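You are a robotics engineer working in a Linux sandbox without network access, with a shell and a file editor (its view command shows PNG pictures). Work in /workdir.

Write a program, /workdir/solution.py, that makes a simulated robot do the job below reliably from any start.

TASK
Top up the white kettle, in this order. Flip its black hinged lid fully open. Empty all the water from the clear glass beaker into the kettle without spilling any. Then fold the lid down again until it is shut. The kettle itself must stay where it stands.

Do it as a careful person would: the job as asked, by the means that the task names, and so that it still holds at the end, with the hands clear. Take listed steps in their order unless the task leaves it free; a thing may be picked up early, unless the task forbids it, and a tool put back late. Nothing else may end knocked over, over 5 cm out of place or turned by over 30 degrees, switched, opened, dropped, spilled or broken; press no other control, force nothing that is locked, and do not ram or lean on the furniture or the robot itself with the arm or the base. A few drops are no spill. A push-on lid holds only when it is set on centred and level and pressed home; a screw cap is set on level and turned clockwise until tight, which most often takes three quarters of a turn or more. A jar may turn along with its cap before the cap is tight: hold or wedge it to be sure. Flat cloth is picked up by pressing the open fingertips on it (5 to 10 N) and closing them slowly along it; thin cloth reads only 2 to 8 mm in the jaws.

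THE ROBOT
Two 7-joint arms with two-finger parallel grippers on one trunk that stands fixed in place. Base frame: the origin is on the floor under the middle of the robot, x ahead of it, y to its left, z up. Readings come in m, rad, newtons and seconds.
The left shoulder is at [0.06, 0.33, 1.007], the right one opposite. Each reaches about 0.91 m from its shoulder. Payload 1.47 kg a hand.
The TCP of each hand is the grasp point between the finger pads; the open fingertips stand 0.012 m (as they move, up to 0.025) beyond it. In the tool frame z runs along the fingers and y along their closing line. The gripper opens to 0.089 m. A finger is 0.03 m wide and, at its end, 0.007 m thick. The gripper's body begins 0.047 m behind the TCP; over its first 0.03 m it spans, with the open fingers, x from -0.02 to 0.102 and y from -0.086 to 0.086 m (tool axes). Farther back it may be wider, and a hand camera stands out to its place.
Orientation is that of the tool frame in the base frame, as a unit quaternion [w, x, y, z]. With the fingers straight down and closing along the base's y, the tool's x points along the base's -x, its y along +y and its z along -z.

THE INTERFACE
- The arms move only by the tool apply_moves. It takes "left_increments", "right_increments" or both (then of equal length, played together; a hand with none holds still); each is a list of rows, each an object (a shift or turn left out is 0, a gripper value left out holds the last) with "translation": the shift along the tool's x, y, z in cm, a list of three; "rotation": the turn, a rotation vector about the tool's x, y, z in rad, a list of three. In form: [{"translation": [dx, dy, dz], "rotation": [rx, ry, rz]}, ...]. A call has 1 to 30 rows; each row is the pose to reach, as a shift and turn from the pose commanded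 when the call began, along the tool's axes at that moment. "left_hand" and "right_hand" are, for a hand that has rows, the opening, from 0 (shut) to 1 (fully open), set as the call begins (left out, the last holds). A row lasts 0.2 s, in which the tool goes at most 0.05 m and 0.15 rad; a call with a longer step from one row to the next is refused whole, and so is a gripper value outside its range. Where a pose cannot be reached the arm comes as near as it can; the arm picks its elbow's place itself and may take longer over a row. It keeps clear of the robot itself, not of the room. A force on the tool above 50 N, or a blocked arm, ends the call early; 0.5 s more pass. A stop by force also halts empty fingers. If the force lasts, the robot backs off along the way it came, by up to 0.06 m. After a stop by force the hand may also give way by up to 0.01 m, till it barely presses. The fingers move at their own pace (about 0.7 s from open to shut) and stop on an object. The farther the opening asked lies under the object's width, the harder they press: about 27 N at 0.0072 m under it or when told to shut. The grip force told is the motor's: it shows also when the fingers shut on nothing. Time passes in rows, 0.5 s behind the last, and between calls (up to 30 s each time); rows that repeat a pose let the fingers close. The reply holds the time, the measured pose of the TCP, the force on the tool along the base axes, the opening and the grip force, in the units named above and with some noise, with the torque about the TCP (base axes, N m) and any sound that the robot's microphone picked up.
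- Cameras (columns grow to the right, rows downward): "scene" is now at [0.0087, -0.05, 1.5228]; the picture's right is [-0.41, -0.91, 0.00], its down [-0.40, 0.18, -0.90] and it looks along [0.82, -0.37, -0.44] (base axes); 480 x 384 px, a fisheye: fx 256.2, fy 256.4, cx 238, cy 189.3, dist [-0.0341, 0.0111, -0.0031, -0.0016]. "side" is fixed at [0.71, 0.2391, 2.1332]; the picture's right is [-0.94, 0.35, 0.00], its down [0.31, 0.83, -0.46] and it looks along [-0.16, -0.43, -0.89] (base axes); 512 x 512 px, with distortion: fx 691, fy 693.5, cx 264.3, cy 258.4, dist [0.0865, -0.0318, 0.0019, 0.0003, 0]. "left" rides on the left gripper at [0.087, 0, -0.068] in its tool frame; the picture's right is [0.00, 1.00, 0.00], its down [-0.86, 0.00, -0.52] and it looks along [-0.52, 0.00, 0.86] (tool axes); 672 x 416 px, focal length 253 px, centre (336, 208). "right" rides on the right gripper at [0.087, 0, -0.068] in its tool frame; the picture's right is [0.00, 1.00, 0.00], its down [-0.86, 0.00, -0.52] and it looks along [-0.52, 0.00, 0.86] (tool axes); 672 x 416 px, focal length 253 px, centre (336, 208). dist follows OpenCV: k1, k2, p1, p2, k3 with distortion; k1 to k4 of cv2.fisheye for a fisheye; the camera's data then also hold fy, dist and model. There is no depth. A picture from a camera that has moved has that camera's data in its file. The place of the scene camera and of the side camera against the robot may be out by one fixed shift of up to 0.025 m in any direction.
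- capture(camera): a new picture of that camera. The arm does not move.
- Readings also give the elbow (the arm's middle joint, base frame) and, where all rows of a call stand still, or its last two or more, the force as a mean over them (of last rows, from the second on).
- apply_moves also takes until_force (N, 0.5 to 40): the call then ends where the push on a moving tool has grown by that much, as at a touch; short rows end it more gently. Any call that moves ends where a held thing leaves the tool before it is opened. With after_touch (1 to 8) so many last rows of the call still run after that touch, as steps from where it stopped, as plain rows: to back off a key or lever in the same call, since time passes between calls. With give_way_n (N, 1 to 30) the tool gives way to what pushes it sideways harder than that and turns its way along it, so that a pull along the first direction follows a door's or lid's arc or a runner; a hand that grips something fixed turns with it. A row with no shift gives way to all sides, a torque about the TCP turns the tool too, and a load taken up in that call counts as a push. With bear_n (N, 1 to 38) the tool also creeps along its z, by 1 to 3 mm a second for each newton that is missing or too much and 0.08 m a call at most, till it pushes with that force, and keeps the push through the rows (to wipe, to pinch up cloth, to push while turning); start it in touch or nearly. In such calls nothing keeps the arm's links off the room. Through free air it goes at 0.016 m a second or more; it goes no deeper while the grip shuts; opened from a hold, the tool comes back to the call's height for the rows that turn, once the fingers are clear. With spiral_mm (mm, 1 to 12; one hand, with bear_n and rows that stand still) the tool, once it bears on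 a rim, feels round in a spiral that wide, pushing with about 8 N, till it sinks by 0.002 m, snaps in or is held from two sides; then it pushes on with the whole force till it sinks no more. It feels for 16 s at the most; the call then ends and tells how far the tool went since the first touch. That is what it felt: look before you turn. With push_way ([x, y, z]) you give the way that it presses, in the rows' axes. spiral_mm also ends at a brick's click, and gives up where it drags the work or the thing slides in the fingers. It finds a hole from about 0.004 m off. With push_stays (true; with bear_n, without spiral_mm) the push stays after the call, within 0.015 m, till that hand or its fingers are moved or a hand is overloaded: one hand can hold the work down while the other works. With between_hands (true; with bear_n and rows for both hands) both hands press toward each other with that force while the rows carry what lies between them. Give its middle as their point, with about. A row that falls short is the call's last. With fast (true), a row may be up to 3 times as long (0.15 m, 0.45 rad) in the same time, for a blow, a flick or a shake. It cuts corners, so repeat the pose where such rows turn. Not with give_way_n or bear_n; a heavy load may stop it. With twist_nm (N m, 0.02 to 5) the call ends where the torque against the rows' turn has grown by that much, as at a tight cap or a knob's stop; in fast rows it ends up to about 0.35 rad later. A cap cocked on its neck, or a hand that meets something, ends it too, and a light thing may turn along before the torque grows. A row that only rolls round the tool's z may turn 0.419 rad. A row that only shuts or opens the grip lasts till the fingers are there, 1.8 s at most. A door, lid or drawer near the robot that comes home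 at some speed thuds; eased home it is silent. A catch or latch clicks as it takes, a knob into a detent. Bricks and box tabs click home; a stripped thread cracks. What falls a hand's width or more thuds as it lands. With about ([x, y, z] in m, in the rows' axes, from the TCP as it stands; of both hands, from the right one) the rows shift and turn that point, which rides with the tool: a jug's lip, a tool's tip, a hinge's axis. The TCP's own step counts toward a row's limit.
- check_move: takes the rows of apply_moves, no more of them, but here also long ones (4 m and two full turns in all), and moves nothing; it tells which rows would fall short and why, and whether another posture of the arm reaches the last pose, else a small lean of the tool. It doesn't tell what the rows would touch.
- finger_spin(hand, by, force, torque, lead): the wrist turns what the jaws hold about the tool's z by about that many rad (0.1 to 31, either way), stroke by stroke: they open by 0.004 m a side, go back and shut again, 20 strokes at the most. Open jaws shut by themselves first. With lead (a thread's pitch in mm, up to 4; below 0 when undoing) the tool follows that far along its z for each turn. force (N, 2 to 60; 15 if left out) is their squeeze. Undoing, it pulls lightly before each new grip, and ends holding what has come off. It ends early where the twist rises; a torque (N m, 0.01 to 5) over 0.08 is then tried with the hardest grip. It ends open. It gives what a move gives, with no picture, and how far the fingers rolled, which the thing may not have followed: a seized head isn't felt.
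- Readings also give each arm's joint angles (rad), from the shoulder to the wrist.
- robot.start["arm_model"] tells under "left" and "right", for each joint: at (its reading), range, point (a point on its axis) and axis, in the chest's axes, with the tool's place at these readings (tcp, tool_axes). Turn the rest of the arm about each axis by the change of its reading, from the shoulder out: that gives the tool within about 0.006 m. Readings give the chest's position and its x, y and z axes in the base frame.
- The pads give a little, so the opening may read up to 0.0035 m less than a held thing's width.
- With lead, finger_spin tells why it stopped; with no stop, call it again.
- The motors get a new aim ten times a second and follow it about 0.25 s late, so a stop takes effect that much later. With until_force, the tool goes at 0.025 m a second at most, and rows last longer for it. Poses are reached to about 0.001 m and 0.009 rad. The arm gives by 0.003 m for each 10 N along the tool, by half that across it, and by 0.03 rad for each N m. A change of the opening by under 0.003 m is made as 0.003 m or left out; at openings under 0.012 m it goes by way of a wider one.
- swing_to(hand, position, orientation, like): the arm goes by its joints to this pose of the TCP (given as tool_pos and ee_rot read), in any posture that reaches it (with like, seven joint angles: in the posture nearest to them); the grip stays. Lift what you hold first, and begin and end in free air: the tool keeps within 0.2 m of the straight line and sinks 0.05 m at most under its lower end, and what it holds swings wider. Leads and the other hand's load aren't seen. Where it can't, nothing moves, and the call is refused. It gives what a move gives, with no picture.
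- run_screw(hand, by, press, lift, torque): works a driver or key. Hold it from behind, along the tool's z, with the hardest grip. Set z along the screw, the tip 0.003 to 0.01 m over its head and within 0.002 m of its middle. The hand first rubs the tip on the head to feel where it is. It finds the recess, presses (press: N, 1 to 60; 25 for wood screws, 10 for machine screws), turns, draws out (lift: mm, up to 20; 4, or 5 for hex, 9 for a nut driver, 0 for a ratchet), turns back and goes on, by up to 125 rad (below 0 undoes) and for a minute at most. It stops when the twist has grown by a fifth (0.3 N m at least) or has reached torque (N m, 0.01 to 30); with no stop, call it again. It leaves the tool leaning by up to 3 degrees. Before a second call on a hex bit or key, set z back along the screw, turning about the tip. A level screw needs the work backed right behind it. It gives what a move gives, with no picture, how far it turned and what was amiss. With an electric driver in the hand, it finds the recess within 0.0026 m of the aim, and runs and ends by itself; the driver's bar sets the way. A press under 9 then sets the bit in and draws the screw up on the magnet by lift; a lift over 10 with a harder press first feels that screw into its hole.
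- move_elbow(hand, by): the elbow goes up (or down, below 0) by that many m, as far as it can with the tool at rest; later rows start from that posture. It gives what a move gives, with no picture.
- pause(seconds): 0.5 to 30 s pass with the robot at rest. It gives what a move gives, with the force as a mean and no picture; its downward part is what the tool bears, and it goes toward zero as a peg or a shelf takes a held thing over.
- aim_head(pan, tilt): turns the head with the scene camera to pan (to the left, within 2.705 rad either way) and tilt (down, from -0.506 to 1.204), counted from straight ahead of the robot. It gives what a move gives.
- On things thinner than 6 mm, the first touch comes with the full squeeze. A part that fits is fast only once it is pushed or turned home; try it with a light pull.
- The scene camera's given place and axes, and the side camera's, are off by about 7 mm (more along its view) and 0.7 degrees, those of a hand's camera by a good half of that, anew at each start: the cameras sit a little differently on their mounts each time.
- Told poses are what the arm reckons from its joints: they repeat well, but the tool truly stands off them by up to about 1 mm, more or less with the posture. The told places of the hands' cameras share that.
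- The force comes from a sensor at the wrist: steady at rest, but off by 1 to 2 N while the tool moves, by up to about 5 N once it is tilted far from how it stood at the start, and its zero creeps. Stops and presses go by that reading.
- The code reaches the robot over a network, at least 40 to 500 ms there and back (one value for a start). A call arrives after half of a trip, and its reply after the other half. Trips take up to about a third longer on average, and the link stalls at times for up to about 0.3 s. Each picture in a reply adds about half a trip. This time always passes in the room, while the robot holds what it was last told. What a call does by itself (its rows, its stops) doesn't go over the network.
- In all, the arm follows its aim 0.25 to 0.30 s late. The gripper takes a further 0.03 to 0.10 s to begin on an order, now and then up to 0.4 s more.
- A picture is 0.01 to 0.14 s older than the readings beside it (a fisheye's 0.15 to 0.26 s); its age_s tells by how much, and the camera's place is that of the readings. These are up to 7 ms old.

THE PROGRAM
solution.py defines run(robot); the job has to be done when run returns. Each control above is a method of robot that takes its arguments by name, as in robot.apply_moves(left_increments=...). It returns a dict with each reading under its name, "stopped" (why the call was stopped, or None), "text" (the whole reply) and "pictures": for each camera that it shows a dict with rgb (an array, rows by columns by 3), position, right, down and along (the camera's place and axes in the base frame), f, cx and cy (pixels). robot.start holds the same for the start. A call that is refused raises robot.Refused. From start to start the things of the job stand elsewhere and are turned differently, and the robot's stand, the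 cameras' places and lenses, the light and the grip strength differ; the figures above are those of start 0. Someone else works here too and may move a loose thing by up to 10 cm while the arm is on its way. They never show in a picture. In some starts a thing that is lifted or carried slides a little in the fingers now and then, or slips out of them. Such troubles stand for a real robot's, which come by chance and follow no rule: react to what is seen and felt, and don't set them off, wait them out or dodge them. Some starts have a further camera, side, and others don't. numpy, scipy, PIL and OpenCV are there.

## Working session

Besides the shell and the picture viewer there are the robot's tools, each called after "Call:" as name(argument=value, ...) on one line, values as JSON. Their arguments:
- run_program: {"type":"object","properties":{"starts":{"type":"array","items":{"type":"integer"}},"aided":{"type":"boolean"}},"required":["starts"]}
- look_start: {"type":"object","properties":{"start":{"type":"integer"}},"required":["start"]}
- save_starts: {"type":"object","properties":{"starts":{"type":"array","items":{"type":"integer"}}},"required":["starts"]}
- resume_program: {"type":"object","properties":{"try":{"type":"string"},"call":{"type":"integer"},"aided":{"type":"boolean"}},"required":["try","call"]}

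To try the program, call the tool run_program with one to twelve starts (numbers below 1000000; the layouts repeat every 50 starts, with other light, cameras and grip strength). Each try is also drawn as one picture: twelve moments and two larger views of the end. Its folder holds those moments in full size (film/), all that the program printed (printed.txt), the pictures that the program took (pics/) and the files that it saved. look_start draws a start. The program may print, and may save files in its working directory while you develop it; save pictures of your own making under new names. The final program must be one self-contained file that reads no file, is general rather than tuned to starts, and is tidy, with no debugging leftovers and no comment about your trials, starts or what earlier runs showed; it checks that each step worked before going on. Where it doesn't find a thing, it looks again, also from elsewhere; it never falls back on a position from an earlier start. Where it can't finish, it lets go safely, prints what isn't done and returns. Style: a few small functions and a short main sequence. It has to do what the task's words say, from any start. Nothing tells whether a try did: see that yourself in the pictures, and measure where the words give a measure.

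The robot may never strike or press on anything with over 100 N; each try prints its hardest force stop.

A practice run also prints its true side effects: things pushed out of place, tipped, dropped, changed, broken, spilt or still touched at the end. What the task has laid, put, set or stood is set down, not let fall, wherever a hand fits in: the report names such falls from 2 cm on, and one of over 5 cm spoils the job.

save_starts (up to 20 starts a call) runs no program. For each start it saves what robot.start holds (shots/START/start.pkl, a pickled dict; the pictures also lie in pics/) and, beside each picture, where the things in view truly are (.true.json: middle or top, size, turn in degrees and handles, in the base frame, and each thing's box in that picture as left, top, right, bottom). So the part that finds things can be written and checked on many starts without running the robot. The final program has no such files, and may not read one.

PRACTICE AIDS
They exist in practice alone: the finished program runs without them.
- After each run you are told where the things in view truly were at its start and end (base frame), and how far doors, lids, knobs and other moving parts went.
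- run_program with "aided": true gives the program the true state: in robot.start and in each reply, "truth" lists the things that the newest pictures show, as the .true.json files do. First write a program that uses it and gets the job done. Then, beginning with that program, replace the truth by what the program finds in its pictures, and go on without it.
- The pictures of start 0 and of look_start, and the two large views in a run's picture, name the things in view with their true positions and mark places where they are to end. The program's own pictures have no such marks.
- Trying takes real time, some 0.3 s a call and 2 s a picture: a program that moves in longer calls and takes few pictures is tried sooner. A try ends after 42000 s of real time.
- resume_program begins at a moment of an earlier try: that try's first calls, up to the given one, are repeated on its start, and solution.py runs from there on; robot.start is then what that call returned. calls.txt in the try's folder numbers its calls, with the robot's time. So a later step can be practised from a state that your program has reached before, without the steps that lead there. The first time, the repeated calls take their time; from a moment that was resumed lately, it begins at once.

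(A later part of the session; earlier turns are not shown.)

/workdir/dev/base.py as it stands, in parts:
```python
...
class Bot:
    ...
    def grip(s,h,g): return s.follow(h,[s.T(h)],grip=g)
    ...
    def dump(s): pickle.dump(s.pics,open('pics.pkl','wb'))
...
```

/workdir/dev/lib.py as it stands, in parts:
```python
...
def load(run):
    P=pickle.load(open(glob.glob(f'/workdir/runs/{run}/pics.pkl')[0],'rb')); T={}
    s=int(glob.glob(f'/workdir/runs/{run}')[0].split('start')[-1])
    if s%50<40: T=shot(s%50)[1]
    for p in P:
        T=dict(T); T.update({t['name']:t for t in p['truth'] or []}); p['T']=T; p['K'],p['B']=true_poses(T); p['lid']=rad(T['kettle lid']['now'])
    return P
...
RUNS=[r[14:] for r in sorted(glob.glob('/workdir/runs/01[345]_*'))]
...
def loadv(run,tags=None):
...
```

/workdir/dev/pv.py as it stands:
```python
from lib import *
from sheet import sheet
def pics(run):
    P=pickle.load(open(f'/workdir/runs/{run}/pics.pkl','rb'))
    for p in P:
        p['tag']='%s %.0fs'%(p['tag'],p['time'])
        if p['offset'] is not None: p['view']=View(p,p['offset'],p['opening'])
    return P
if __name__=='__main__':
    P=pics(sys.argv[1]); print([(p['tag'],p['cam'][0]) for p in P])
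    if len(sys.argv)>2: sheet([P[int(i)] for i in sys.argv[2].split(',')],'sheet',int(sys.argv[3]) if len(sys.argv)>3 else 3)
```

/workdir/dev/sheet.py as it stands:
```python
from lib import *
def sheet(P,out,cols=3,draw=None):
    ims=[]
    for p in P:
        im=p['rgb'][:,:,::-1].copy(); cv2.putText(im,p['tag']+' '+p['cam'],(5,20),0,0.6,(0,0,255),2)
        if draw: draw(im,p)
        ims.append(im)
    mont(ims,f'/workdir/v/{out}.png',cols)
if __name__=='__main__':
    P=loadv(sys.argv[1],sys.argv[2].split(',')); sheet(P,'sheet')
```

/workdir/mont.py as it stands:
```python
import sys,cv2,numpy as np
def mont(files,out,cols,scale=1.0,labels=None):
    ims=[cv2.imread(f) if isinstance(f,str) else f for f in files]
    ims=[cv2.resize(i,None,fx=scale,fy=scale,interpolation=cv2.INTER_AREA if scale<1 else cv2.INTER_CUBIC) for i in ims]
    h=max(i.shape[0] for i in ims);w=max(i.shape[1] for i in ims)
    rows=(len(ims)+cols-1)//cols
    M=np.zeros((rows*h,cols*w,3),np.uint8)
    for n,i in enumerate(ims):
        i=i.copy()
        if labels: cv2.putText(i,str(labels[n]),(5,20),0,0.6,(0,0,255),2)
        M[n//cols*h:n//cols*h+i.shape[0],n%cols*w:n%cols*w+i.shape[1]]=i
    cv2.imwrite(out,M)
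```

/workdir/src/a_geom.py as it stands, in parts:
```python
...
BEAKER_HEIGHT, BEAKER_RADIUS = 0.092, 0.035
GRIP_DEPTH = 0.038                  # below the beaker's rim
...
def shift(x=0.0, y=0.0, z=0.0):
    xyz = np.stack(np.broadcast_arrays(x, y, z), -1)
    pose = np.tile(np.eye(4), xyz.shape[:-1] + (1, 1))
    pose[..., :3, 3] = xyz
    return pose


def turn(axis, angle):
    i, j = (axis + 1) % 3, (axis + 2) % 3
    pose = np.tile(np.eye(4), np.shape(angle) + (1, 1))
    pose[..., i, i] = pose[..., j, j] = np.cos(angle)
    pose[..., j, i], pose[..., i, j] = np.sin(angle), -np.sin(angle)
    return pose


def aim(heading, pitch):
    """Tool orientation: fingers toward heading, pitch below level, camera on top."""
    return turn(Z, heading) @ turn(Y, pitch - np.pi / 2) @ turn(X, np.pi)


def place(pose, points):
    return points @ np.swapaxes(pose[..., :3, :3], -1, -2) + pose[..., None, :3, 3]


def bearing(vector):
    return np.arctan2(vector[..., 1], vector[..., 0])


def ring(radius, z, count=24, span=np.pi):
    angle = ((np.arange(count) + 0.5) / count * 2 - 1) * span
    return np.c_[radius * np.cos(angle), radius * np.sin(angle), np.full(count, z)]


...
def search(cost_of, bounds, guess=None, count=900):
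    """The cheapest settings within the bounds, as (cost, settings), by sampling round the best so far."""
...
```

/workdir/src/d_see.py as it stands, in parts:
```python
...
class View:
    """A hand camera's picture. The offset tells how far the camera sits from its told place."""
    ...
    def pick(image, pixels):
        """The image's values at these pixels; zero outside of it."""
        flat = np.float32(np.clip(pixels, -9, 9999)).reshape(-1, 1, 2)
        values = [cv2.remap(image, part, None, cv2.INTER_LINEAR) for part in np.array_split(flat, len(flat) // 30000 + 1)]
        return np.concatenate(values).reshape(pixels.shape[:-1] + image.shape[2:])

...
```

```bash
cd /workdir/dev && export OMP_NUM_THREADS=1; cat > mkheld.py <<'E'
from pv import *
D=[]
for run in RUNS:
    P=loadv(run,['at beaker','lifted','carried','first','back'])
    if not P or P[0]['tag']!='at beaker': continue
    a=P[0]; v=a['view']; B=shift(*a['B'][:3,3])@turn(Z,bearing(v.tool[:3,2])); grip=np.linalg.inv(B)@v.tool
    for p in P[1:]:
        c=np.array(p['T']['glass beaker']['centre']); true=place(grip@np.linalg.inv(p['view'].tool),c[None])[0]+(0,0,0.046)
        D.append(dict(name=run+' '+p['tag'],pic={**{k:p[k] for k in('rgb','right','down','along','f','cx','cy')},'position':p['told']},offset=p['offset'],opening=p['opening'],grip=grip,true=true))
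for s,ids,pitch in[(6,(17,18,19,20),.36),(8,(16,17,18,19),.38),(20,(16,17,18,19),.38),(32,(17,18,19,20),.35),(36,(16,17,18,19),.58),(5,(17,18,19,20),.35),(12,(17,18,19),.40),(12,(25,26,27,28),.44)]:
    P=pics(f'029_start{s}')
    for i in ids:
        p=P[i]; to_rim = BEAKER_RADIUS * np.cos(pitch) + GRIP_DEPTH * np.sin(pitch)
        D.append(dict(name=f'029_{s} {i}',pic={k:p[k] for k in('rgb','right','down','along','f','cx','cy','position')},offset=p['offset'],opening=p['opening'],grip=shift(z=-GRIP_DEPTH) @ aim(0, pitch) @ shift(z=0.042 - to_rim),true=np.zeros(3)))
pickle.dump(D,open('held.pkl','wb')); print(len(D))
E
python mkheld.py; cat > tgrip.py <<'E'
from lib import *
D=pickle.load(open('held.pkl','rb'))
def scorer(view,grip,wo=0.5,eps=1e-5):
    down, right = np.gradient(cv2.GaussianBlur(view.colour[..., 0], (0, 0), 0.9))
    grain = np.dstack([right ** 2 - down ** 2, 2 * right * down]) / (right ** 2 + down ** 2 + eps)[..., None]
    def along_grain(beaker, radius):
        pixels = view.pixels(place(beaker, ring(radius, 0, 90, 2.4)))[0]
        angle = 2 * bearing(np.gradient(pixels, axis=-2))
        return -(view.pick(grain, pixels) * np.stack([np.cos(angle), np.sin(angle)], -1)).sum(-1).mean(-1)
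    def cost_of(slide):
        beaker = view.tool @ np.linalg.inv(grip) @ shift(*slide)
        return wo * along_grain(beaker, BEAKER_RADIUS + 0.003) - along_grain(beaker, BEAKER_RADIUS + 0.0007)
    return cost_of
if __name__=='__main__':
  for d in D:
    out=d['name'].ljust(26)+str((d['true']*1000).round()).ljust(18)
    for gain in(1,1.15,1.3):
        rgb=np.clip(d['pic']['rgb']*float(gain),0,255).astype(np.uint8); v=View({**d['pic'],'rgb':rgb},d['offset'],d['opening'])
        c,s=search(scorer(v,d['grip']),[(-0.005, 0.005), (-0.005, 0.005), (-0.03, 0.004)], np.zeros(3), 5000)
        e=(s-d['true'])[2]*1000
        out+='| g%2.0f %.2f e%4.0f %s'%(100*(rgb.min(2)>250).mean(),-c,e,'*' if abs(e)>4 else ' ')
    print(out)
E
python tgrip.py
```

```text
125
013_start1 lifted         [-1. -1.  0.]     | g 0 0.75 e   0  | g 0 0.75 e   0  | g12 0.75 e   0  
013_start1 carried        [-1. -0.  0.]     | g 0 0.82 e   1  | g 0 0.82 e   0  | g 3 0.83 e   1  
013_start1 back           [-0. -1. -0.]     | g 0 0.73 e   1  | g 3 0.73 e   1  | g50 0.49 e -28 *
013_start17 lifted        [-0.  0.  0.]     | g 1 0.76 e   0  | g61 0.56 e   0  | g74 0.45 e -27 *
013_start17 carried       [-1. -1. -1.]     | g 7 0.81 e   0  | g31 0.70 e   0  | g44 0.42 e -25 *
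013_start17 back          [-0.  0. -0.]     | g 1 0.78 e   1  | g58 0.66 e   1  | g73 0.44 e -24 *
014_start0 lifted         [-0.  1.  0.]     | g 1 0.72 e   0  | g31 0.68 e   0  | g62 0.34 e  -0  
014_start0 carried        [0. 1. 0.]        | g 3 0.81 e   0  | g34 0.68 e   0  | g49 0.45 e  -0  
014_start0 back           [-0.  1. -3.]     | g 9 0.84 e   1  | g45 0.65 e   1  | g66 0.35 e  -6 *
014_start13 lifted        [ 1.  2. -0.]     | g 3 0.78 e   0  | g37 0.76 e   0  | g61 0.48 e -10 *
014_start13 carried       [-1.  3. -1.]     | g 5 0.76 e  -0  | g27 0.62 e  -0  | g36 0.62 e  -0  
014_start13 back          [ 0.  2. -1.]     | g 1 0.81 e  -0  | g21 0.79 e  -0  | g57 0.49 e  -9 *
014_start2 lifted         [-0. -2. -1.]     | g 2 0.85 e   0  | g61 0.51 e   0  | g74 0.34 e -13 *
014_start2 carried        [-1. -1. -0.]     | g12 0.71 e  -0  | g34 0.39 e  -2  | g51 0.35 e -11 *
014_start2 back           [ 0. -1.  0.]     | g45 0.84 e  -0  | g71 0.35 e -15 *| g77 0.35 e -15 *
014_start20 lifted        [-0.  1.  0.]     | g14 0.79 e   1  | g50 0.36 e -29 *| g55 0.32 e -12 *
014_start20 carried       [-0.  1. -6.]     | g 0 0.74 e   1  | g 7 0.74 e   1  | g28 0.57 e   1  
014_start20 back          [ -1.   1. -13.]  | g 0 0.80 e   1  | g26 0.79 e   1  | g51 0.42 e  -7 *
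014_start21 lifted        [ 0. -1.  0.]     | g 0 0.79 e   0  | g42 0.77 e   0  | g59 0.35 e  -1  
014_start21 carried       [-0. -1.  0.]     | g 4 0.74 e   0  | g34 0.60 e   0  | g49 0.41 e -12 *
014_start21 back          [-0. -2. -1.]     | g25 0.81 e   1  | g57 0.41 e -24 *| g76 0.35 e -19 *
014_start28 lifted        [ 0. -1.  0.]     | g18 0.87 e   0  | g70 0.31 e  -8 *| g76 0.31 e  -8 *
014_start28 carried       [ 0. -1. -0.]     | g 1 0.76 e   0  | g18 0.56 e   1  | g39 0.37 e  -1  
014_start28 back          [-0. -1. -0.]     | g43 0.47 e   0  | g73 0.32 e  -9 *| g79 0.33 e  -9 *
014_start33 lifted        [ 0. -1. -0.]     | g 1 0.81 e   1  | g50 0.46 e  -9 *| g68 0.51 e -10 *
014_start33 carried       [0. 0. 0.]        | g 0 0.68 e   0  | g 9 0.69 e   0  | g28 0.50 e   0  
014_start33 back          [ 0. -2. -0.]     | g22 0.73 e  -0  | g67 0.52 e -10 *| g77 0.52 e -10 *
014_start36 lifted        [ 0.  3. -0.]     | g 0 0.86 e   1  | g47 0.32 e   0  | g66 0.29 e -11 *
014_start36 carried       [-1.  3. -1.]     | g 0 0.92 e   1  | g 1 0.90 e   1  | g35 0.59 e   1  
014_start36 back          [-2.  3. -5.]     | g 0 0.91 e   1  | g 0 0.91 e   1  | g52 0.33 e -12 *
014_start37 lifted        [ 1. -1. -0.]     | g 2 0.76 e  -0  | g39 0.58 e  -0  | g55 0.37 e -28 *
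014_start37 carried       [ 0. -0.  0.]     | g 0 0.69 e  -1  | g 3 0.69 e  -1  | g25 0.45 e  -1  
014_start37 back          [ 1. -1. -0.]     | g 0 0.75 e   0  | g 4 0.75 e   0  | g43 0.51 e   0  
014_start4 lifted         [ 0. -1.  0.]     | g 9 0.65 e   0  | g66 0.44 e   0  | g74 0.40 e  -6 *
014_start4 carried        [ 0. -2.  0.]     | g 0 0.70 e  -0  | g10 0.70 e  -0  | g25 0.68 e  -0  
014_start4 back           [-0. -1.  0.]     | g 0 0.73 e   0  | g36 0.64 e   0  | g69 0.41 e  -6 *
014_start6 lifted         [ 0.  1. -0.]     | g 3 0.77 e   1  | g63 0.29 e -10 *| g75 0.27 e -30 *
014_start6 carried        [ 1.  0. -4.]     | g 2 0.73 e   0  | g21 0.59 e   0  | g34 0.56 e   0  
014_start6 back           [ -0.   0. -10.]  | g 0 0.88 e   1  | g55 0.41 e  -1  | g72 0.40 e  -1  
014_start7 lifted         [ 1. -1. -0.]     | g38 0.71 e  -1  | g58 0.56 e -12 *| g68 0.57 e -13 *
014_start7 carried        [-0. -1. -0.]     | g 2 0.63 e   0  | g24 0.60 e  -0  | g36 0.54 e  -0  
014_start7 back           [ 1. -1. -1.]     | g30 0.69 e   0  | g49 0.57 e -10 *| g63 0.55 e -10 *
015_start10 lifted        [0. 1. 0.]        | g 0 0.88 e   1  | g 9 0.84 e   1  | g69 0.53 e -12 *
015_start10 carried       [1. 1. 0.]        | g 2 0.89 e   0  | g40 0.61 e   0  | g50 0.60 e   0  
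015_start10 first         [-0.  0.  0.]     | g 2 0.69 e   1  | g20 0.50 e -11 *| g33 0.53 e  -9 *
015_start10 first again   [-0.  1.  0.]     | g 0 0.68 e   1  | g13 0.54 e   1  | g27 0.53 e  -9 *
015_start10 back          [-0.  1.  0.]     | g 1 0.86 e   0  | g60 0.51 e -13 *| g75 0.53 e -13 *
015_start11 lifted        [1. 2. 1.]        | g 0 0.85 e   1  | g 7 0.85 e   1  | g53 0.82 e   1  
015_start11 carried       [1. 2. 1.]        | g 0 0.74 e   1  | g 2 0.72 e   1  | g24 0.63 e   1  
015_start11 first         [1. 2. 1.]        | g 0 0.77 e   1  | g 1 0.76 e   1  | g29 0.71 e   1  
015_start11 first again   [1. 2. 1.]        | g 0 0.74 e   1  | g11 0.72 e   1  | g36 0.62 e  -0  
015_start11 back          [0. 3. 1.]        | g 3 0.76 e   1  | g44 0.77 e   1  | g65 0.45 e   1  
015_start15 lifted        [-1. -1. -0.]     | g 0 0.80 e   1  | g 0 0.81 e   1  | g 5 0.81 e   1  
015_start15 carried       [-0. -0.  0.]     | g 0 0.60 e  -0  | g 5 0.59 e  -0  | g23 0.49 e   0  
015_start15 first         [ 0. -1.  0.]     | g 0 0.57 e   0  | g 2 0.57 e   0  | g 7 0.49 e  -1  
015_start15 first again   [-0. -1. -0.]     | g 0 0.58 e  -0  | g 0 0.57 e  -0  | g 6 0.52 e   0  
015_start15 back          [-0. -1.  0.]     | g 0 0.79 e   0  | g 0 0.79 e   0  | g 2 0.79 e   0  
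015_start18 lifted        [1. 3. 0.]        | g 0 0.78 e   0  | g45 0.77 e   0  | g65 0.29 e -30 *
015_start18 carried       [ 0.  3. -1.]     | g 0 0.74 e  -1  | g 7 0.67 e   0  | g33 0.61 e   0  
015_start18 first         [ 1.  2. -1.]     | g 0 0.64 e  -0  | g 2 0.63 e  -0  | g32 0.55 e  -0  
015_start18 first again   [ 1.  2. -1.]     | g 0 0.64 e  -0  | g 3 0.61 e  -0  | g28 0.57 e  -0  
015_start18 back          [-0.  3. -1.]     | g 0 0.82 e   0  | g51 0.65 e   0  | g69 0.31 e -11 *
015_start22 lifted        [ 0. -1.  0.]     | g 1 0.92 e  -0  | g51 0.58 e  -0  | g69 0.30 e  -9 *
015_start22 carried       [ 0. -1. -0.]     | g 0 0.71 e  -1  | g23 0.69 e   0  | g40 0.47 e  -1  
015_start22 first         [ 1.  0. -0.]     | g 0 0.89 e  -0  | g21 0.79 e  -0  | g44 0.46 e  -1  
015_start22 first again   [ 1. -0.  0.]     | g 0 0.87 e  -1  | g20 0.83 e  -1  | g43 0.44 e  -1  
015_start22 back          [ 0. -1.  0.]     | g 0 0.90 e  -0  | g 1 0.90 e  -0  | g47 0.68 e  -0  
015_start25 lifted        [-0.  3. -0.]     | g 0 0.82 e  -1  | g 4 0.82 e  -1  | g58 0.68 e  -1  
015_start25 carried       [-1.  3. -1.]     | g 1 0.72 e  -0  | g 9 0.72 e  -0  | g31 0.51 e  -1  
015_start25 first         [-1.  2. -1.]     | g 1 0.78 e  -2  | g 6 0.79 e  -2  | g27 0.51 e  -3  
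015_start25 first again   [-0.  2. -0.]     | g 0 0.76 e  -2  | g 3 0.76 e  -2  | g24 0.68 e  -2  
015_start25 back          [-3.  3. -2.]     | g 0 0.86 e  -1  | g30 0.86 e  -1  | g66 0.50 e -20 *
015_start27 lifted        [ 0. -0. -0.]     | g 0 0.86 e  -0  | g 8 0.69 e  -1  | g51 0.55 e -11 *
015_start27 carried       [ 0.  0. -0.]     | g 0 0.57 e  -0  | g 3 0.56 e  -1  | g32 0.53 e -11 *
015_start27 first         [ 0. -1. -1.]     | g 0 0.60 e   1  | g 5 0.55 e -10 *| g26 0.57 e -11 *
015_start27 first again   [-0. -1. -1.]     | g 2 0.60 e  -0  | g17 0.59 e -10 *| g41 0.55 e -12 *
015_start27 back          [ 1. -0. -1.]     | g 0 0.88 e  -0  | g 1 0.88 e  -0  | g42 0.55 e -11 *
015_start29 lifted        [0. 1. 0.]        | g 0 0.86 e   0  | g 0 0.86 e   0  | g 1 0.85 e  -0  
015_start30 lifted        [ 1.  2. -1.]     | g 0 0.91 e   1  | g 0 0.91 e   1  | g26 0.90 e   1  
015_start30 carried       [ 1.  2. -1.]     | g 0 0.72 e   1  | g 3 0.71 e   1  | g20 0.70 e   1  
015_start30 first         [ 1.  2. -1.]     | g 0 0.74 e   1  | g 2 0.74 e   1  | g15 0.68 e   1  
015_start30 first again   [ 0.  2. -0.]     | g 0 0.70 e   1  | g 1 0.70 e   1  | g 9 0.64 e   1  
015_start30 back          [ 1.  2. -1.]     | g 0 0.91 e   1  | g16 0.92 e   1  | g65 0.39 e   1  
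015_start32 lifted        [-0.  0. -0.]     | g20 0.80 e  -1  | g52 0.30 e  -6 *| g65 0.30 e -11 *
015_start38 lifted        [  1.   4. -16.]  | g 0 0.86 e   1  | g24 0.66 e   1  | g67 0.44 e -12 *
015_start38 carried       [  2.   4. -16.]  | g 0 0.71 e   0  | g 4 0.71 e   0  | g31 0.58 e   0  
015_start38 first         [  3.   5. -15.]  | g 1 0.66 e   0  | g29 0.46 e   0  | g42 0.41 e  -8 *
015_start38 first again   [  3.   4. -15.]  | g 1 0.66 e   0  | g30 0.50 e  -0  | g44 0.43 e  -6 *
015_start38 back          [ -3.   4. -20.]  | g 0 0.91 e   1  | g15 0.70 e   1  | g68 0.47 e -10 *
015_start8 lifted         [ 0.  1. -0.]     | g 0 0.70 e   1  | g 5 0.70 e   1  | g45 0.39 e   1  
015_start8 carried        [-2.  0. -2.]     | g 0 0.76 e   0  | g 3 0.74 e   0  | g19 0.65 e   1  
015_start8 first          [-3. -0. -2.]     | g 1 0.68 e  -0  | g 3 0.69 e  -0  | g23 0.50 e  -1  
015_start8 first again    [-3. -0. -2.]     | g 2 0.74 e  -0  | g18 0.61 e   0  | g35 0.48 e  -1  
015_start8 back           [-12.   1. -11.]  | g 0 0.54 e  -7 *| g 6 0.54 e  -7 *| g50 0.38 e   1  
029_6 17                  [0. 0. 0.]        | g 2 0.67 e   0  | g39 0.35 e -30 *| g60 0.35 e -30 *
029_6 18                  [0. 0. 0.]        | g 2 0.59 e  -1  | g22 0.46 e  -1  | g36 0.44 e  -4  
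029_6 19                  [0. 0. 0.]        | g 1 0.65 e   0  | g24 0.45 e  -1  | g37 0.40 e  -6 *
029_6 20                  [0. 0. 0.]        | g 6 0.68 e  -1  | g59 0.31 e -12 *| g76 0.30 e -13 *
029_8 16                  [0. 0. 0.]        | g 0 0.60 e   0  | g 9 0.52 e   0  | g34 0.41 e  -9 *
029_8 17                  [0. 0. 0.]        | g 0 0.72 e   0  | g 8 0.72 e   0  | g24 0.54 e   0  
029_8 18                  [0. 0. 0.]        | g 0 0.80 e  -1  | g 3 0.80 e  -1  | g21 0.53 e  -1  
029_8 19                  [0. 0. 0.]        | g 3 0.74 e  -0  | g36 0.51 e  -0  | g63 0.38 e -16 *
029_20 16                 [0. 0. 0.]        | g 4 0.79 e  -4  | g29 0.47 e  -4 *| g47 0.36 e  -4 *
029_20 17                 [0. 0. 0.]        | g 0 0.77 e -10 *| g 7 0.77 e -10 *| g27 0.69 e  -9 *
029_20 18                 [0. 0. 0.]        | g 1 0.72 e -10 *| g13 0.71 e  -9 *| g32 0.58 e -10 *
029_20 19                 [0. 0. 0.]        | g 1 0.79 e  -8 *| g30 0.75 e  -8 *| g49 0.41 e -10 *
029_32 17                 [0. 0. 0.]        | g 3 0.72 e  -2  | g22 0.67 e  -3  | g35 0.37 e -17 *
029_32 18                 [0. 0. 0.]        | g 4 0.58 e  -3  | g17 0.57 e  -3  | g32 0.41 e -17 *
029_32 19                 [0. 0. 0.]        | g 0 0.59 e  -1  | g 3 0.59 e  -1  | g29 0.43 e -14 *
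029_32 20                 [0. 0. 0.]        | g 2 0.83 e  -5 *| g28 0.80 e  -5 *| g55 0.36 e  -9 *
029_36 16                 [0. 0. 0.]        | g 0 0.91 e   0  | g 4 0.91 e   0  | g33 0.34 e -25 *
029_36 17                 [0. 0. 0.]        | g 0 0.73 e  -1  | g 3 0.73 e  -1  | g35 0.47 e  -1  
029_36 18                 [0. 0. 0.]        | g 0 0.85 e  -1  | g 3 0.83 e  -1  | g36 0.67 e  -1  
029_36 19                 [0. 0. 0.]        | g 0 0.89 e  -0  | g 1 0.89 e  -0  | g41 0.40 e -28 *
029_5 17                  [0. 0. 0.]        | g 0 0.75 e  -1  | g 2 0.75 e  -1  | g28 0.60 e  -1  
029_5 18                  [0. 0. 0.]        | g 0 0.76 e   0  | g 0 0.75 e   0  | g 6 0.73 e   0  
029_5 19                  [0. 0. 0.]        | g 0 0.63 e   0  | g 2 0.63 e   0  | g32 0.58 e  -1  
029_5 20                  [0. 0. 0.]        | g 0 0.82 e  -0  | g33 0.79 e  -0  | g56 0.50 e -17 *
029_12 17                 [0. 0. 0.]        | g45 0.44 e -12 *| g74 0.43 e -14 *| g80 0.44 e -12 *
029_12 18                 [0. 0. 0.]        | g17 0.66 e  -0  | g37 0.47 e -15 *| g51 0.48 e -16 *
029_12 19                 [0. 0. 0.]        | g29 0.63 e  -1  | g59 0.46 e -13 *| g75 0.45 e -14 *
029_12 25                 [0. 0. 0.]        | g 6 0.73 e   0  | g32 0.54 e  -1  | g50 0.43 e -14 *
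029_12 26                 [0. 0. 0.]        | g 9 0.78 e   1  | g31 0.57 e   1  | g45 0.46 e -10 *
029_12 27                 [0. 0. 0.]        | g31 0.62 e  -0  | g45 0.52 e  -1  | g57 0.46 e  -1  
029_12 28                 [0. 0. 0.]        | g46 0.42 e -12 *| g63 0.40 e -11 *| g72 0.40 e -11 *
```

```bash
cd /workdir; ls; wc -l src/*.py; cat src/a_geom.py src/b_arm.py
```

```text
dev
mk.sh
mont.py
pics
runs
shots
solution.py
src
start0
summ.py
v
  214 src/a_geom.py
  186 src/b_arm.py
  144 src/c_plan.py
   82 src/d_see.py
  124 src/e_find.py
   93 src/f_scene.py
  230 src/g_steps.py
 1073 total
"""Top up the kettle: open its lid, empty the beaker into it, shut the lid.

Poses are 4x4 matrices in the base frame, and most helpers take whole arrays of them.
The kettle's frame stands on the bench under the lid's middle, x toward the handle.
The beaker's frame lies in the middle of its rim, z up its axis.
"""
from contextlib import suppress

import cv2
import numpy as np
from scipy import ndimage
from scipy.spatial.transform import Rotation

rad = np.radians
X, Y, Z = 0, 1, 2
DOWN = np.array([0, 0, -1])

BENCH_Z = 0.9
KETTLE_HEIGHT = 0.196
LID_RADIUS = 0.058
HINGE = (0.0618, 0, 0.199)          # in the kettle's frame
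KNOB = (-0.0126, 0, 0.023)          # from the lid's middle
HANDLE_TOP = (0.088, 0, 0.196)
LID_AJAR, LID_FREE = rad(3), rad(11)    # lying on the catch, and clear of it
LID_OPEN = rad(82)
BEAKER_HEIGHT, BEAKER_RADIUS = 0.092, 0.035
GRIP_DEPTH = 0.038                  # below the beaker's rim
FIRST_TILT, FULL_TILT = rad(25), rad(112)
STREAM_SPEED = 0.28                 # m/s, as the water leaves the lip
SAFE_PULL = 10                      # N on the knob; with more the kettle begins to rise
FULL_FORCE = 37                     # N; more than any catch takes
COST_LIMIT = 14                     # dearer plans touch something or strain the arm
JAW_SPAN, JAWS_ROUND_KNOB = 0.089, 0.055
HOME = (-0.75, 0, 1.9, 0, 1.05, 0)  # joint angles from the second on
STEEP = (-0.65, 0, 1.75, 0, 1.55, 0)


class Failed(Exception):
    """A step did not work; the text tells what was wrong."""


# ---------------------------------------------------------------- geometry

def shift(x=0.0, y=0.0, z=0.0):
    xyz = np.stack(np.broadcast_arrays(x, y, z), -1)
    pose = np.tile(np.eye(4), xyz.shape[:-1] + (1, 1))
    pose[..., :3, 3] = xyz
    return pose


def turn(axis, angle):
    i, j = (axis + 1) % 3, (axis + 2) % 3
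    pose = np.tile(np.eye(4), np.shape(angle) + (1, 1))
    pose[..., i, i] = pose[..., j, j] = np.cos(angle)
    pose[..., j, i], pose[..., i, j] = np.sin(angle), -np.sin(angle)
    return pose


def aim(heading, pitch):
    """Tool orientation: fingers toward heading, pitch below level, camera on top."""
    return turn(Z, heading) @ turn(Y, pitch - np.pi / 2) @ turn(X, np.pi)


def place(pose, points):
    return points @ np.swapaxes(pose[..., :3, :3], -1, -2) + pose[..., None, :3, 3]


def bearing(vector):
    return np.arctan2(vector[..., 1], vector[..., 0])


def ring(radius, z, count=24, span=np.pi):
    angle = ((np.arange(count) + 0.5) / count * 2 - 1) * span
    return np.c_[radius * np.cos(angle), radius * np.sin(angle), np.full(count, z)]


def line(*corners, count=6):
    return np.concatenate([np.linspace(a, b, count, endpoint=False) for a, b in zip(corners, corners[1:])])


def rotation_between(a, b):
    """Rotation vector from a to b, in a's axes."""
    relative = np.swapaxes(a[..., :3, :3], -1, -2) @ b[..., :3, :3]
    return Rotation.from_matrix(relative.reshape(-1, 3, 3)).as_rotvec().reshape(relative.shape[:-1])


def blend(a, b, part):
    """The pose that lies the given part of the way from a to b."""
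    part = np.asarray(part)[..., None]
    vector = rotation_between(a, b) * part
    pose = shift(*np.moveaxis(a[..., :3, 3] * (1 - part) + b[..., :3, 3] * part, -1, 0))
    step = Rotation.from_rotvec(vector.reshape(-1, 3)).as_matrix()
    pose[..., :3, :3] = a[..., :3, :3] @ step.reshape(vector.shape + (3,))
    return pose


def legs(stops, count):
    """Straight paths through the stops, with count poses to each leg."""
    stops = [stop[..., None, :, :] for stop in np.broadcast_arrays(*stops)]
    part = np.arange(1, count + 1) / count
    return np.concatenate([blend(a, b, part) for a, b in zip(stops, stops[1:])], -3)


def eased(path, step, turn_step):
    """Rows along a path that start and stop softly and keep within the given steps."""
    length = np.maximum(np.linalg.norm(np.diff(path[:, :3, 3], axis=0), axis=1) / step,
                        np.linalg.norm(rotation_between(path[:-1], path[1:]), axis=1) / turn_step)
    reached = np.r_[0, np.cumsum(length + 1e-9)]
    count = int(reached[-1]) + 3
    speed = np.minimum(np.minimum(np.arange(count) + 1, count - np.arange(count)), 3)
    index = np.interp(np.cumsum(speed) / speed.sum() * reached[-1], reached, np.arange(len(path)))
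    low = np.minimum(index.astype(int), len(path) - 2)
    return blend(path[low], path[low + 1], index - low)


def search(cost_of, bounds, guess=None, count=900):
    """The cheapest settings within the bounds, as (cost, settings), by sampling round the best so far."""
    low, high = np.array(bounds, float).T
    random = np.random.default_rng(0)
    tries = random.uniform(low, high, (count, len(low)))
    if guess is not None:
        tries[:300] = np.clip(guess + random.normal(size=(300, len(low))) * 0.03 * (high - low), low, high)
    for spread in np.geomspace(0.15, 0.006, 12):
        best = tries[np.argsort(cost_of(tries.T))[:20]]
        near = np.repeat(best, 10, 0) + random.normal(size=(200, len(low))) * spread * (high - low)
        tries = np.clip(np.r_[best, near], low, high)
    cost = cost_of(tries.T)
    return cost.min(), tries[cost.argmin()]


def lid_frame(kettle, angle):
    return kettle @ shift(*HINGE) @ turn(Y, angle) @ shift(-HINGE[0])


def knob_way(kettle, angle):
    """The direction in which the knob goes as the lid opens."""
    return lid_frame(kettle, angle)[:3, :3] @ (0.295, 0, 0.955)


# ---------------------------------------------------------------- shapes to keep apart

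def cylinder(frame, x, y, bottom, top, radius):
    return frame @ shift(x, y, (bottom + top) / 2), radius, (top - bottom) / 2


def kettle_solids(kettle, lid_angle=None):
    solids = [cylinder(kettle, *size) for size in [
        (0, 0, 0, 0.1, 0.078), (0, 0, 0.1, 0.15, 0.069), (0, 0, 0.15, 0.196, 0.063),    # body
        (-0.055, 0, 0.15, 0.196, 0.028), (0.057, -0.1, 0, 0.035, 0.025),                # spout, switch
        (0.073, 0, 0.03, 0.205, 0.016), (0.099, 0, 0.03, 0.205, 0.016), (0.124, 0, 0.03, 0.195, 0.016)]]
    if lid_angle is not None:
        lid = lid_frame(kettle, lid_angle)
        solids += [cylinder(lid, *size) for size in [
            (0.017, 0, -0.005, 0.003, 0.056), (-0.012, 0.027, -0.005, 0.003, 0.028),
            (-0.012, -0.027, -0.005, 0.003, 0.028), (KNOB[0], 0, 0, 0.028, 0.012)]]
    return solids


def beaker_solids(beaker):
    return [cylinder(beaker, 0, 0, -BEAKER_HEIGHT, 0, BEAKER_RADIUS)]


def distance(points, solids):
    """From each point to the bench or the nearest of the solids; below zero inside."""
    flat = points.reshape(-1, 3).astype(np.float32)
    nearest = flat[:, 2] - BENCH_Z
    for frame, radius, half in solids:
        x, y, z = np.float32(frame[:3, :3].T) @ (flat - np.float32(frame[:3, 3])).T
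        side, end = np.sqrt(x * x + y * y) - radius, np.abs(z) - half
        outside = np.sqrt(np.maximum(side, 0) ** 2 + np.maximum(end, 0) ** 2)
        nearest = np.minimum(nearest, outside + np.minimum(np.maximum(side, end), 0))
    return nearest.reshape(points.shape[:-1])


def fingertip(opening):
    """How far the fingers stand beyond the TCP: they swing forward as they shut."""
    return np.sqrt(0.055 ** 2 - (opening / 2 - 0.009) ** 2) - 0.03


def hand_balls(opening, with_tips=True):
    """The hand as balls (x, y, z, radius) in the tool frame."""
    y, tip = opening / 2, fingertip(opening)
    half = [(0, y + 0.02, tip - 0.052, 0.02), (0, y / 2 + 0.036, tip / 2 - 0.078, 0.021),
            (0, 0.022, -0.07, 0.026), (0, 0.021, -0.113, 0.042)]
    if with_tips:
        half += [(x, y + thick, tip - back, 0.008) for x in (-0.008, 0.008)
                 for thick, back in ((0.001, 0.006), (0.006, 0.025))]
    middle = [(0.094, 0, -0.078, 0.025), (0.06, 0, -0.105, 0.018), (-0.035, 0, -0.103, 0.029),    # camera, mount
              (0, 0, -0.15, 0.048), (0, 0, -0.2, 0.048), (0, 0, -0.25, 0.052)]
    return np.r_[half, np.array(half) * (1, -1, 1, 1), middle]


def hand_solids(tool):
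    """A shut hand, with a wide berth: fingers, body and camera."""
    return [cylinder(tool, *size) for size in [(0, 0, -0.03, 0.03, 0.035), (0, 0, -0.32, -0.03, 0.075),
                                               (0.08, 0, -0.125, -0.035, 0.045)]]


def glass_balls():
    """The beaker's wall as small balls in its own frame."""
    wall = np.concatenate([ring(BEAKER_RADIUS, z, 12) for z in np.linspace(-BEAKER_HEIGHT, 0, 5)])
    return np.c_[wall, np.full(len(wall), 0.002)]


def clearance(paths, balls, solids):
    """The least room that the balls have along each path."""
    return (distance(place(paths, balls[:, :3]), solids) - balls[:, 3]).min((-1, -2))


def crowding(room):
    """Cost of passing that close to something."""
    return 4 * np.clip(1 - room / 0.03, 0, 1) ** 2 + 1000 * np.clip(0.006 - room, 0, None)


# ---------------------------------------------------------------- the arms

class Arm:
    """One arm: its kinematic model, its last readings and its moves."""

    def __init__(self, robot, side):
        self.robot, self.side, self.reply = robot, side, robot.start
        model = robot.start["arm_model"][side]
        chest, origin = np.array(robot.start["chest axes"]), np.array(robot.start["chest position"])
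        self.axes = np.array(model["axis"]) @ chest
        self.axes /= np.linalg.norm(self.axes, axis=1, keepdims=True)
        self.points = np.array(model["point"]) @ chest + origin
        self.zero, (self.low, self.high) = np.array(model["at"]), np.array(model["range"]).T
        self.tool = shift(*(model["tcp"] @ chest + origin))
        self.tool[:3, :3] = Rotation.from_matrix((model["tool_axes"] @ chest).T).as_matrix()
        self.shoulder = self.points[0]
        self.outward = np.sign(self.shoulder[Y])
        self.commanded, self.camera_offset = self.pose, None
        self.idle_force, self.clicked = np.zeros(3), False

    def note(self, reply):
        self.reply = reply
        self.clicked = self.clicked or "click" in str(reply.get("heard"))

    def read(self, name):
        return np.array(self.reply[f"{self.side}_{name}"])

    @property
    def pose(self):
        pose = shift(*self.read("tool_pos"))
        pose[:3, :3] = Rotation.from_quat(np.roll(self.read("ee_rot"), -1)).as_matrix()
        return pose

    def forward(self, joints):
        """Tool poses, joint axes and joint points for rows of joint angles."""
        spin, offset = np.tile(np.eye(3), (len(joints), 1, 1)), np.zeros((len(joints), 3))
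        axes, points = [], []
        for axis, point, angle in zip(self.axes, self.points, (joints - self.zero).T[..., None, None]):
            axes.append(spin @ axis)
            points.append(spin @ point + offset)
            cross = np.cross(np.eye(3), axis)
            spin = spin @ (np.eye(3) + np.sin(angle) * cross + (1 - np.cos(angle)) * (cross @ cross))
            offset = points[-1] - spin @ point
        moved = shift(*offset.T)
        moved[:, :3, :3] = spin
        return moved @ self.tool, np.stack(axes, 1), np.stack(points, 1)

    def rehearse(self, paths, solids, joints):
        """Follow the paths with the model, from these joints. Returns what each costs in
        nearness to the arm's limits, in sudden joint turns and in room for the forearm."""
        joints = np.broadcast_to(joints, (len(paths), 7))
        cost, forearm = np.zeros(len(paths)), []
        for goal in np.swapaxes(paths, 0, 1):
            before, errors = joints, []
            for _ in range(4):
                tool, axes, points = self.forward(joints)
                twist = (tool[:, :3, :3] @ rotation_between(tool, goal)[..., None])[..., 0]
                error = np.c_[goal[:, :3, 3] - tool[:, :3, 3], 0.3 * twist]
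                errors.append(np.linalg.norm(error, axis=1))
                effect = np.concatenate([np.cross(axes, tool[:, None, :3, 3] - points), 0.3 * axes], 2)
                damped = np.swapaxes(effect, 1, 2) @ effect + 2e-4 * np.eye(6)
                step = (effect @ np.linalg.solve(damped, error[..., None]))[..., 0]
                joints = joints + step / np.maximum(np.abs(step).max(1, keepdims=True) / 0.4, 1)
            margin = np.minimum(joints - self.low, self.high - joints).min(1)
            rush = np.abs(joints - before).max(1) / (errors[0] + 0.01)
            stretch = np.clip((1.15 - joints[:, 3]) / 0.7, 0, 1)
            cost = np.maximum(cost, 8 * np.clip(1 - margin / 0.5, 0, 2) ** 2 + 8 * stretch ** 2
                              + 0.15 * np.clip(rush - 6, 0, 6) ** 2 + 500 * np.clip(errors[-1] - 0.002, 0, None))
            forearm += [points[:, 3] + part * (points[:, 4] - points[:, 3]) for part in (0, 0.25, 0.5, 0.75)]
            forearm += [points[:, 4] + side * axes[:, 5] for side in (-0.025, 0.025)]
        return cost + crowding(distance(np.stack(forearm, 1), solids).min(1) - 0.065)

    def rows(self, poses):
        shifts = (np.linalg.inv(self.commanded) @ poses)[:, :3, 3] * 100
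        return {f"{self.side}_increments": [{"translation": t.tolist(), "rotation": r.tolist()}
                                            for t, r in zip(shifts, rotation_between(self.commanded, poses))]}

    def play(self, poses, **options):
        """One call of rows. Returns whether it ran to its end."""
        self.note(self.robot.apply_moves(**self.rows(poses), **options))
        broke_off = self.reply["stopped"] or "out of reach" in self.reply["text"]
        self.commanded = self.pose if broke_off else poses[-1]
        return not broke_off

    def calls(self, path, step, turn_step):
        """The rows from here along a path, or straight to one pose, split into calls."""
        poses = eased(np.r_[self.commanded[None], np.reshape(path, (-1, 4, 4))], step, turn_step)
        return np.array_split(poses, (len(poses) + 29) // 30)

    def steer(self, path, step=0.012, turn_step=0.08):
        """Move along a path, also under a load that makes the arm give."""
        if not all(self.play(poses) for poses in self.calls(path, step, turn_step)):
            raise Failed(f"the {self.side} arm stopped short ({self.reply['stopped'] or 'out of reach'})")

    def follow(self, path, step=0.035, turn_step=0.11):
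        """Move through free air, where the measured pose is the best base for the next move."""
        self.steer(path, step, turn_step)
        self.commanded = self.pose

    def feel(self, path, force):
        """Creep along a short path until the push grows by force. Returns whether it did."""
        return not all(self.play(poses, until_force=force) for poses in self.calls(path, 0.002, 0.03))

    def strain(self, way, limit, travel):
        """Push step by step until a click, a force of limit, or till the tool has gone by travel.
        Returns the push at the end."""
        start, step = self.pose[:3, 3], 0.002 if limit > SAFE_PULL else 0.001
        for _ in range(40):
            self.play(shift(*step * way) @ self.commanded[None])
            push = (self.idle_force - self.read("wrist_force")) @ way
            if self.clicked or push > limit or (self.pose[:3, 3] - start) @ way > travel:
                break
        return push

    def jaws(self, width):
        """Drive the fingers toward this opening and return the one reached."""
        self.play(self.commanded[None], **{f"{self.side}_hand": width / JAW_SPAN})
        return float(self.read("opening"))

    def rest(self, seconds=0.5):
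        """Hold still and return the mean force on the tool."""
        self.note(self.robot.pause(seconds=seconds))
        return self.read("wrist_force")

    def tare(self):
        """Count forces and clicks from now on."""
        self.idle_force, self.clicked = self.rest(), False

    def holds_knob(self):
        return 0.016 < self.read("opening") < 0.032

    def holds_beaker(self):
        return abs(self.read("opening") - 2 * BEAKER_RADIUS) < 0.007

    def picture(self):
        return self.robot.capture(camera=self.side)["pictures"][self.side]

    def look(self):
        return View(self.picture(), self.camera_offset, float(self.read("opening")))

    def raised(self, toward, posture=HOME):
        """Joints and tool pose with the hand high and near the shoulder, facing a pose or a heading."""
        heading = bearing(toward[:3, 3] - self.shoulder) if np.ndim(toward) else toward
        joints = np.r_[heading * np.sign(self.axes[0, Z]), posture]
        return joints, self.forward(joints[None])[0][0]

    def swing(self, joints, goal):
        """Go by the joints. Returns whether the arm got to this very posture."""
        if np.abs(self.read("joint angles") - joints).max() < 0.03:
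            return True
        quaternion = np.roll(Rotation.from_matrix(goal[:3, :3]).as_quat(), 1)
        try:
            self.note(self.robot.swing_to(hand=self.side, position=goal[:3, 3].tolist(),
                                          orientation=quaternion.tolist(), like=joints.tolist()))
        except self.robot.Refused:
            return False
        self.commanded = self.pose
        if self.reply["stopped"]:
            raise Failed(f"the {self.side} arm was held up in a swing")
        return np.abs(self.read("joint angles") - joints).max() < 0.3

    def go_home(self, toward):
        """Swing to the raised posture; a bent-over wrist gets there by way of a steeper one."""
        if abs(self.read("joint angles")[5]) < 1.9 and self.swing(*self.raised(toward)):
            return
        for heading in self.outward * np.array([0.3, 0, 0.6, 0.9]):
            if self.swing(*self.raised(heading, STEEP)) and self.swing(*self.raised(toward)):
                return
        raise Failed(f"the {self.side} arm found no way to its raised posture")

    def park(self):
        self.go_home(self.outward)

    def withdraw(self):
        """From wherever a step broke off: set down what is held, let go, back off and rise."""
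        self.rest()
        if self.holds_beaker():
            self.feel(shift(z=BENCH_Z + 0.03 - self.commanded[Z, 3]) @ self.commanded, 2)
        self.jaws(min(self.read("opening") + 0.03, JAW_SPAN))
        if self.commanded[Z, 3] < BENCH_Z + 0.36:
            back = self.commanded @ shift(z=-0.05)
            with suppress(Failed):
                self.follow([back, lifted(back, BENCH_Z + 0.38)], 0.02)
        self.jaws(JAW_SPAN)
```

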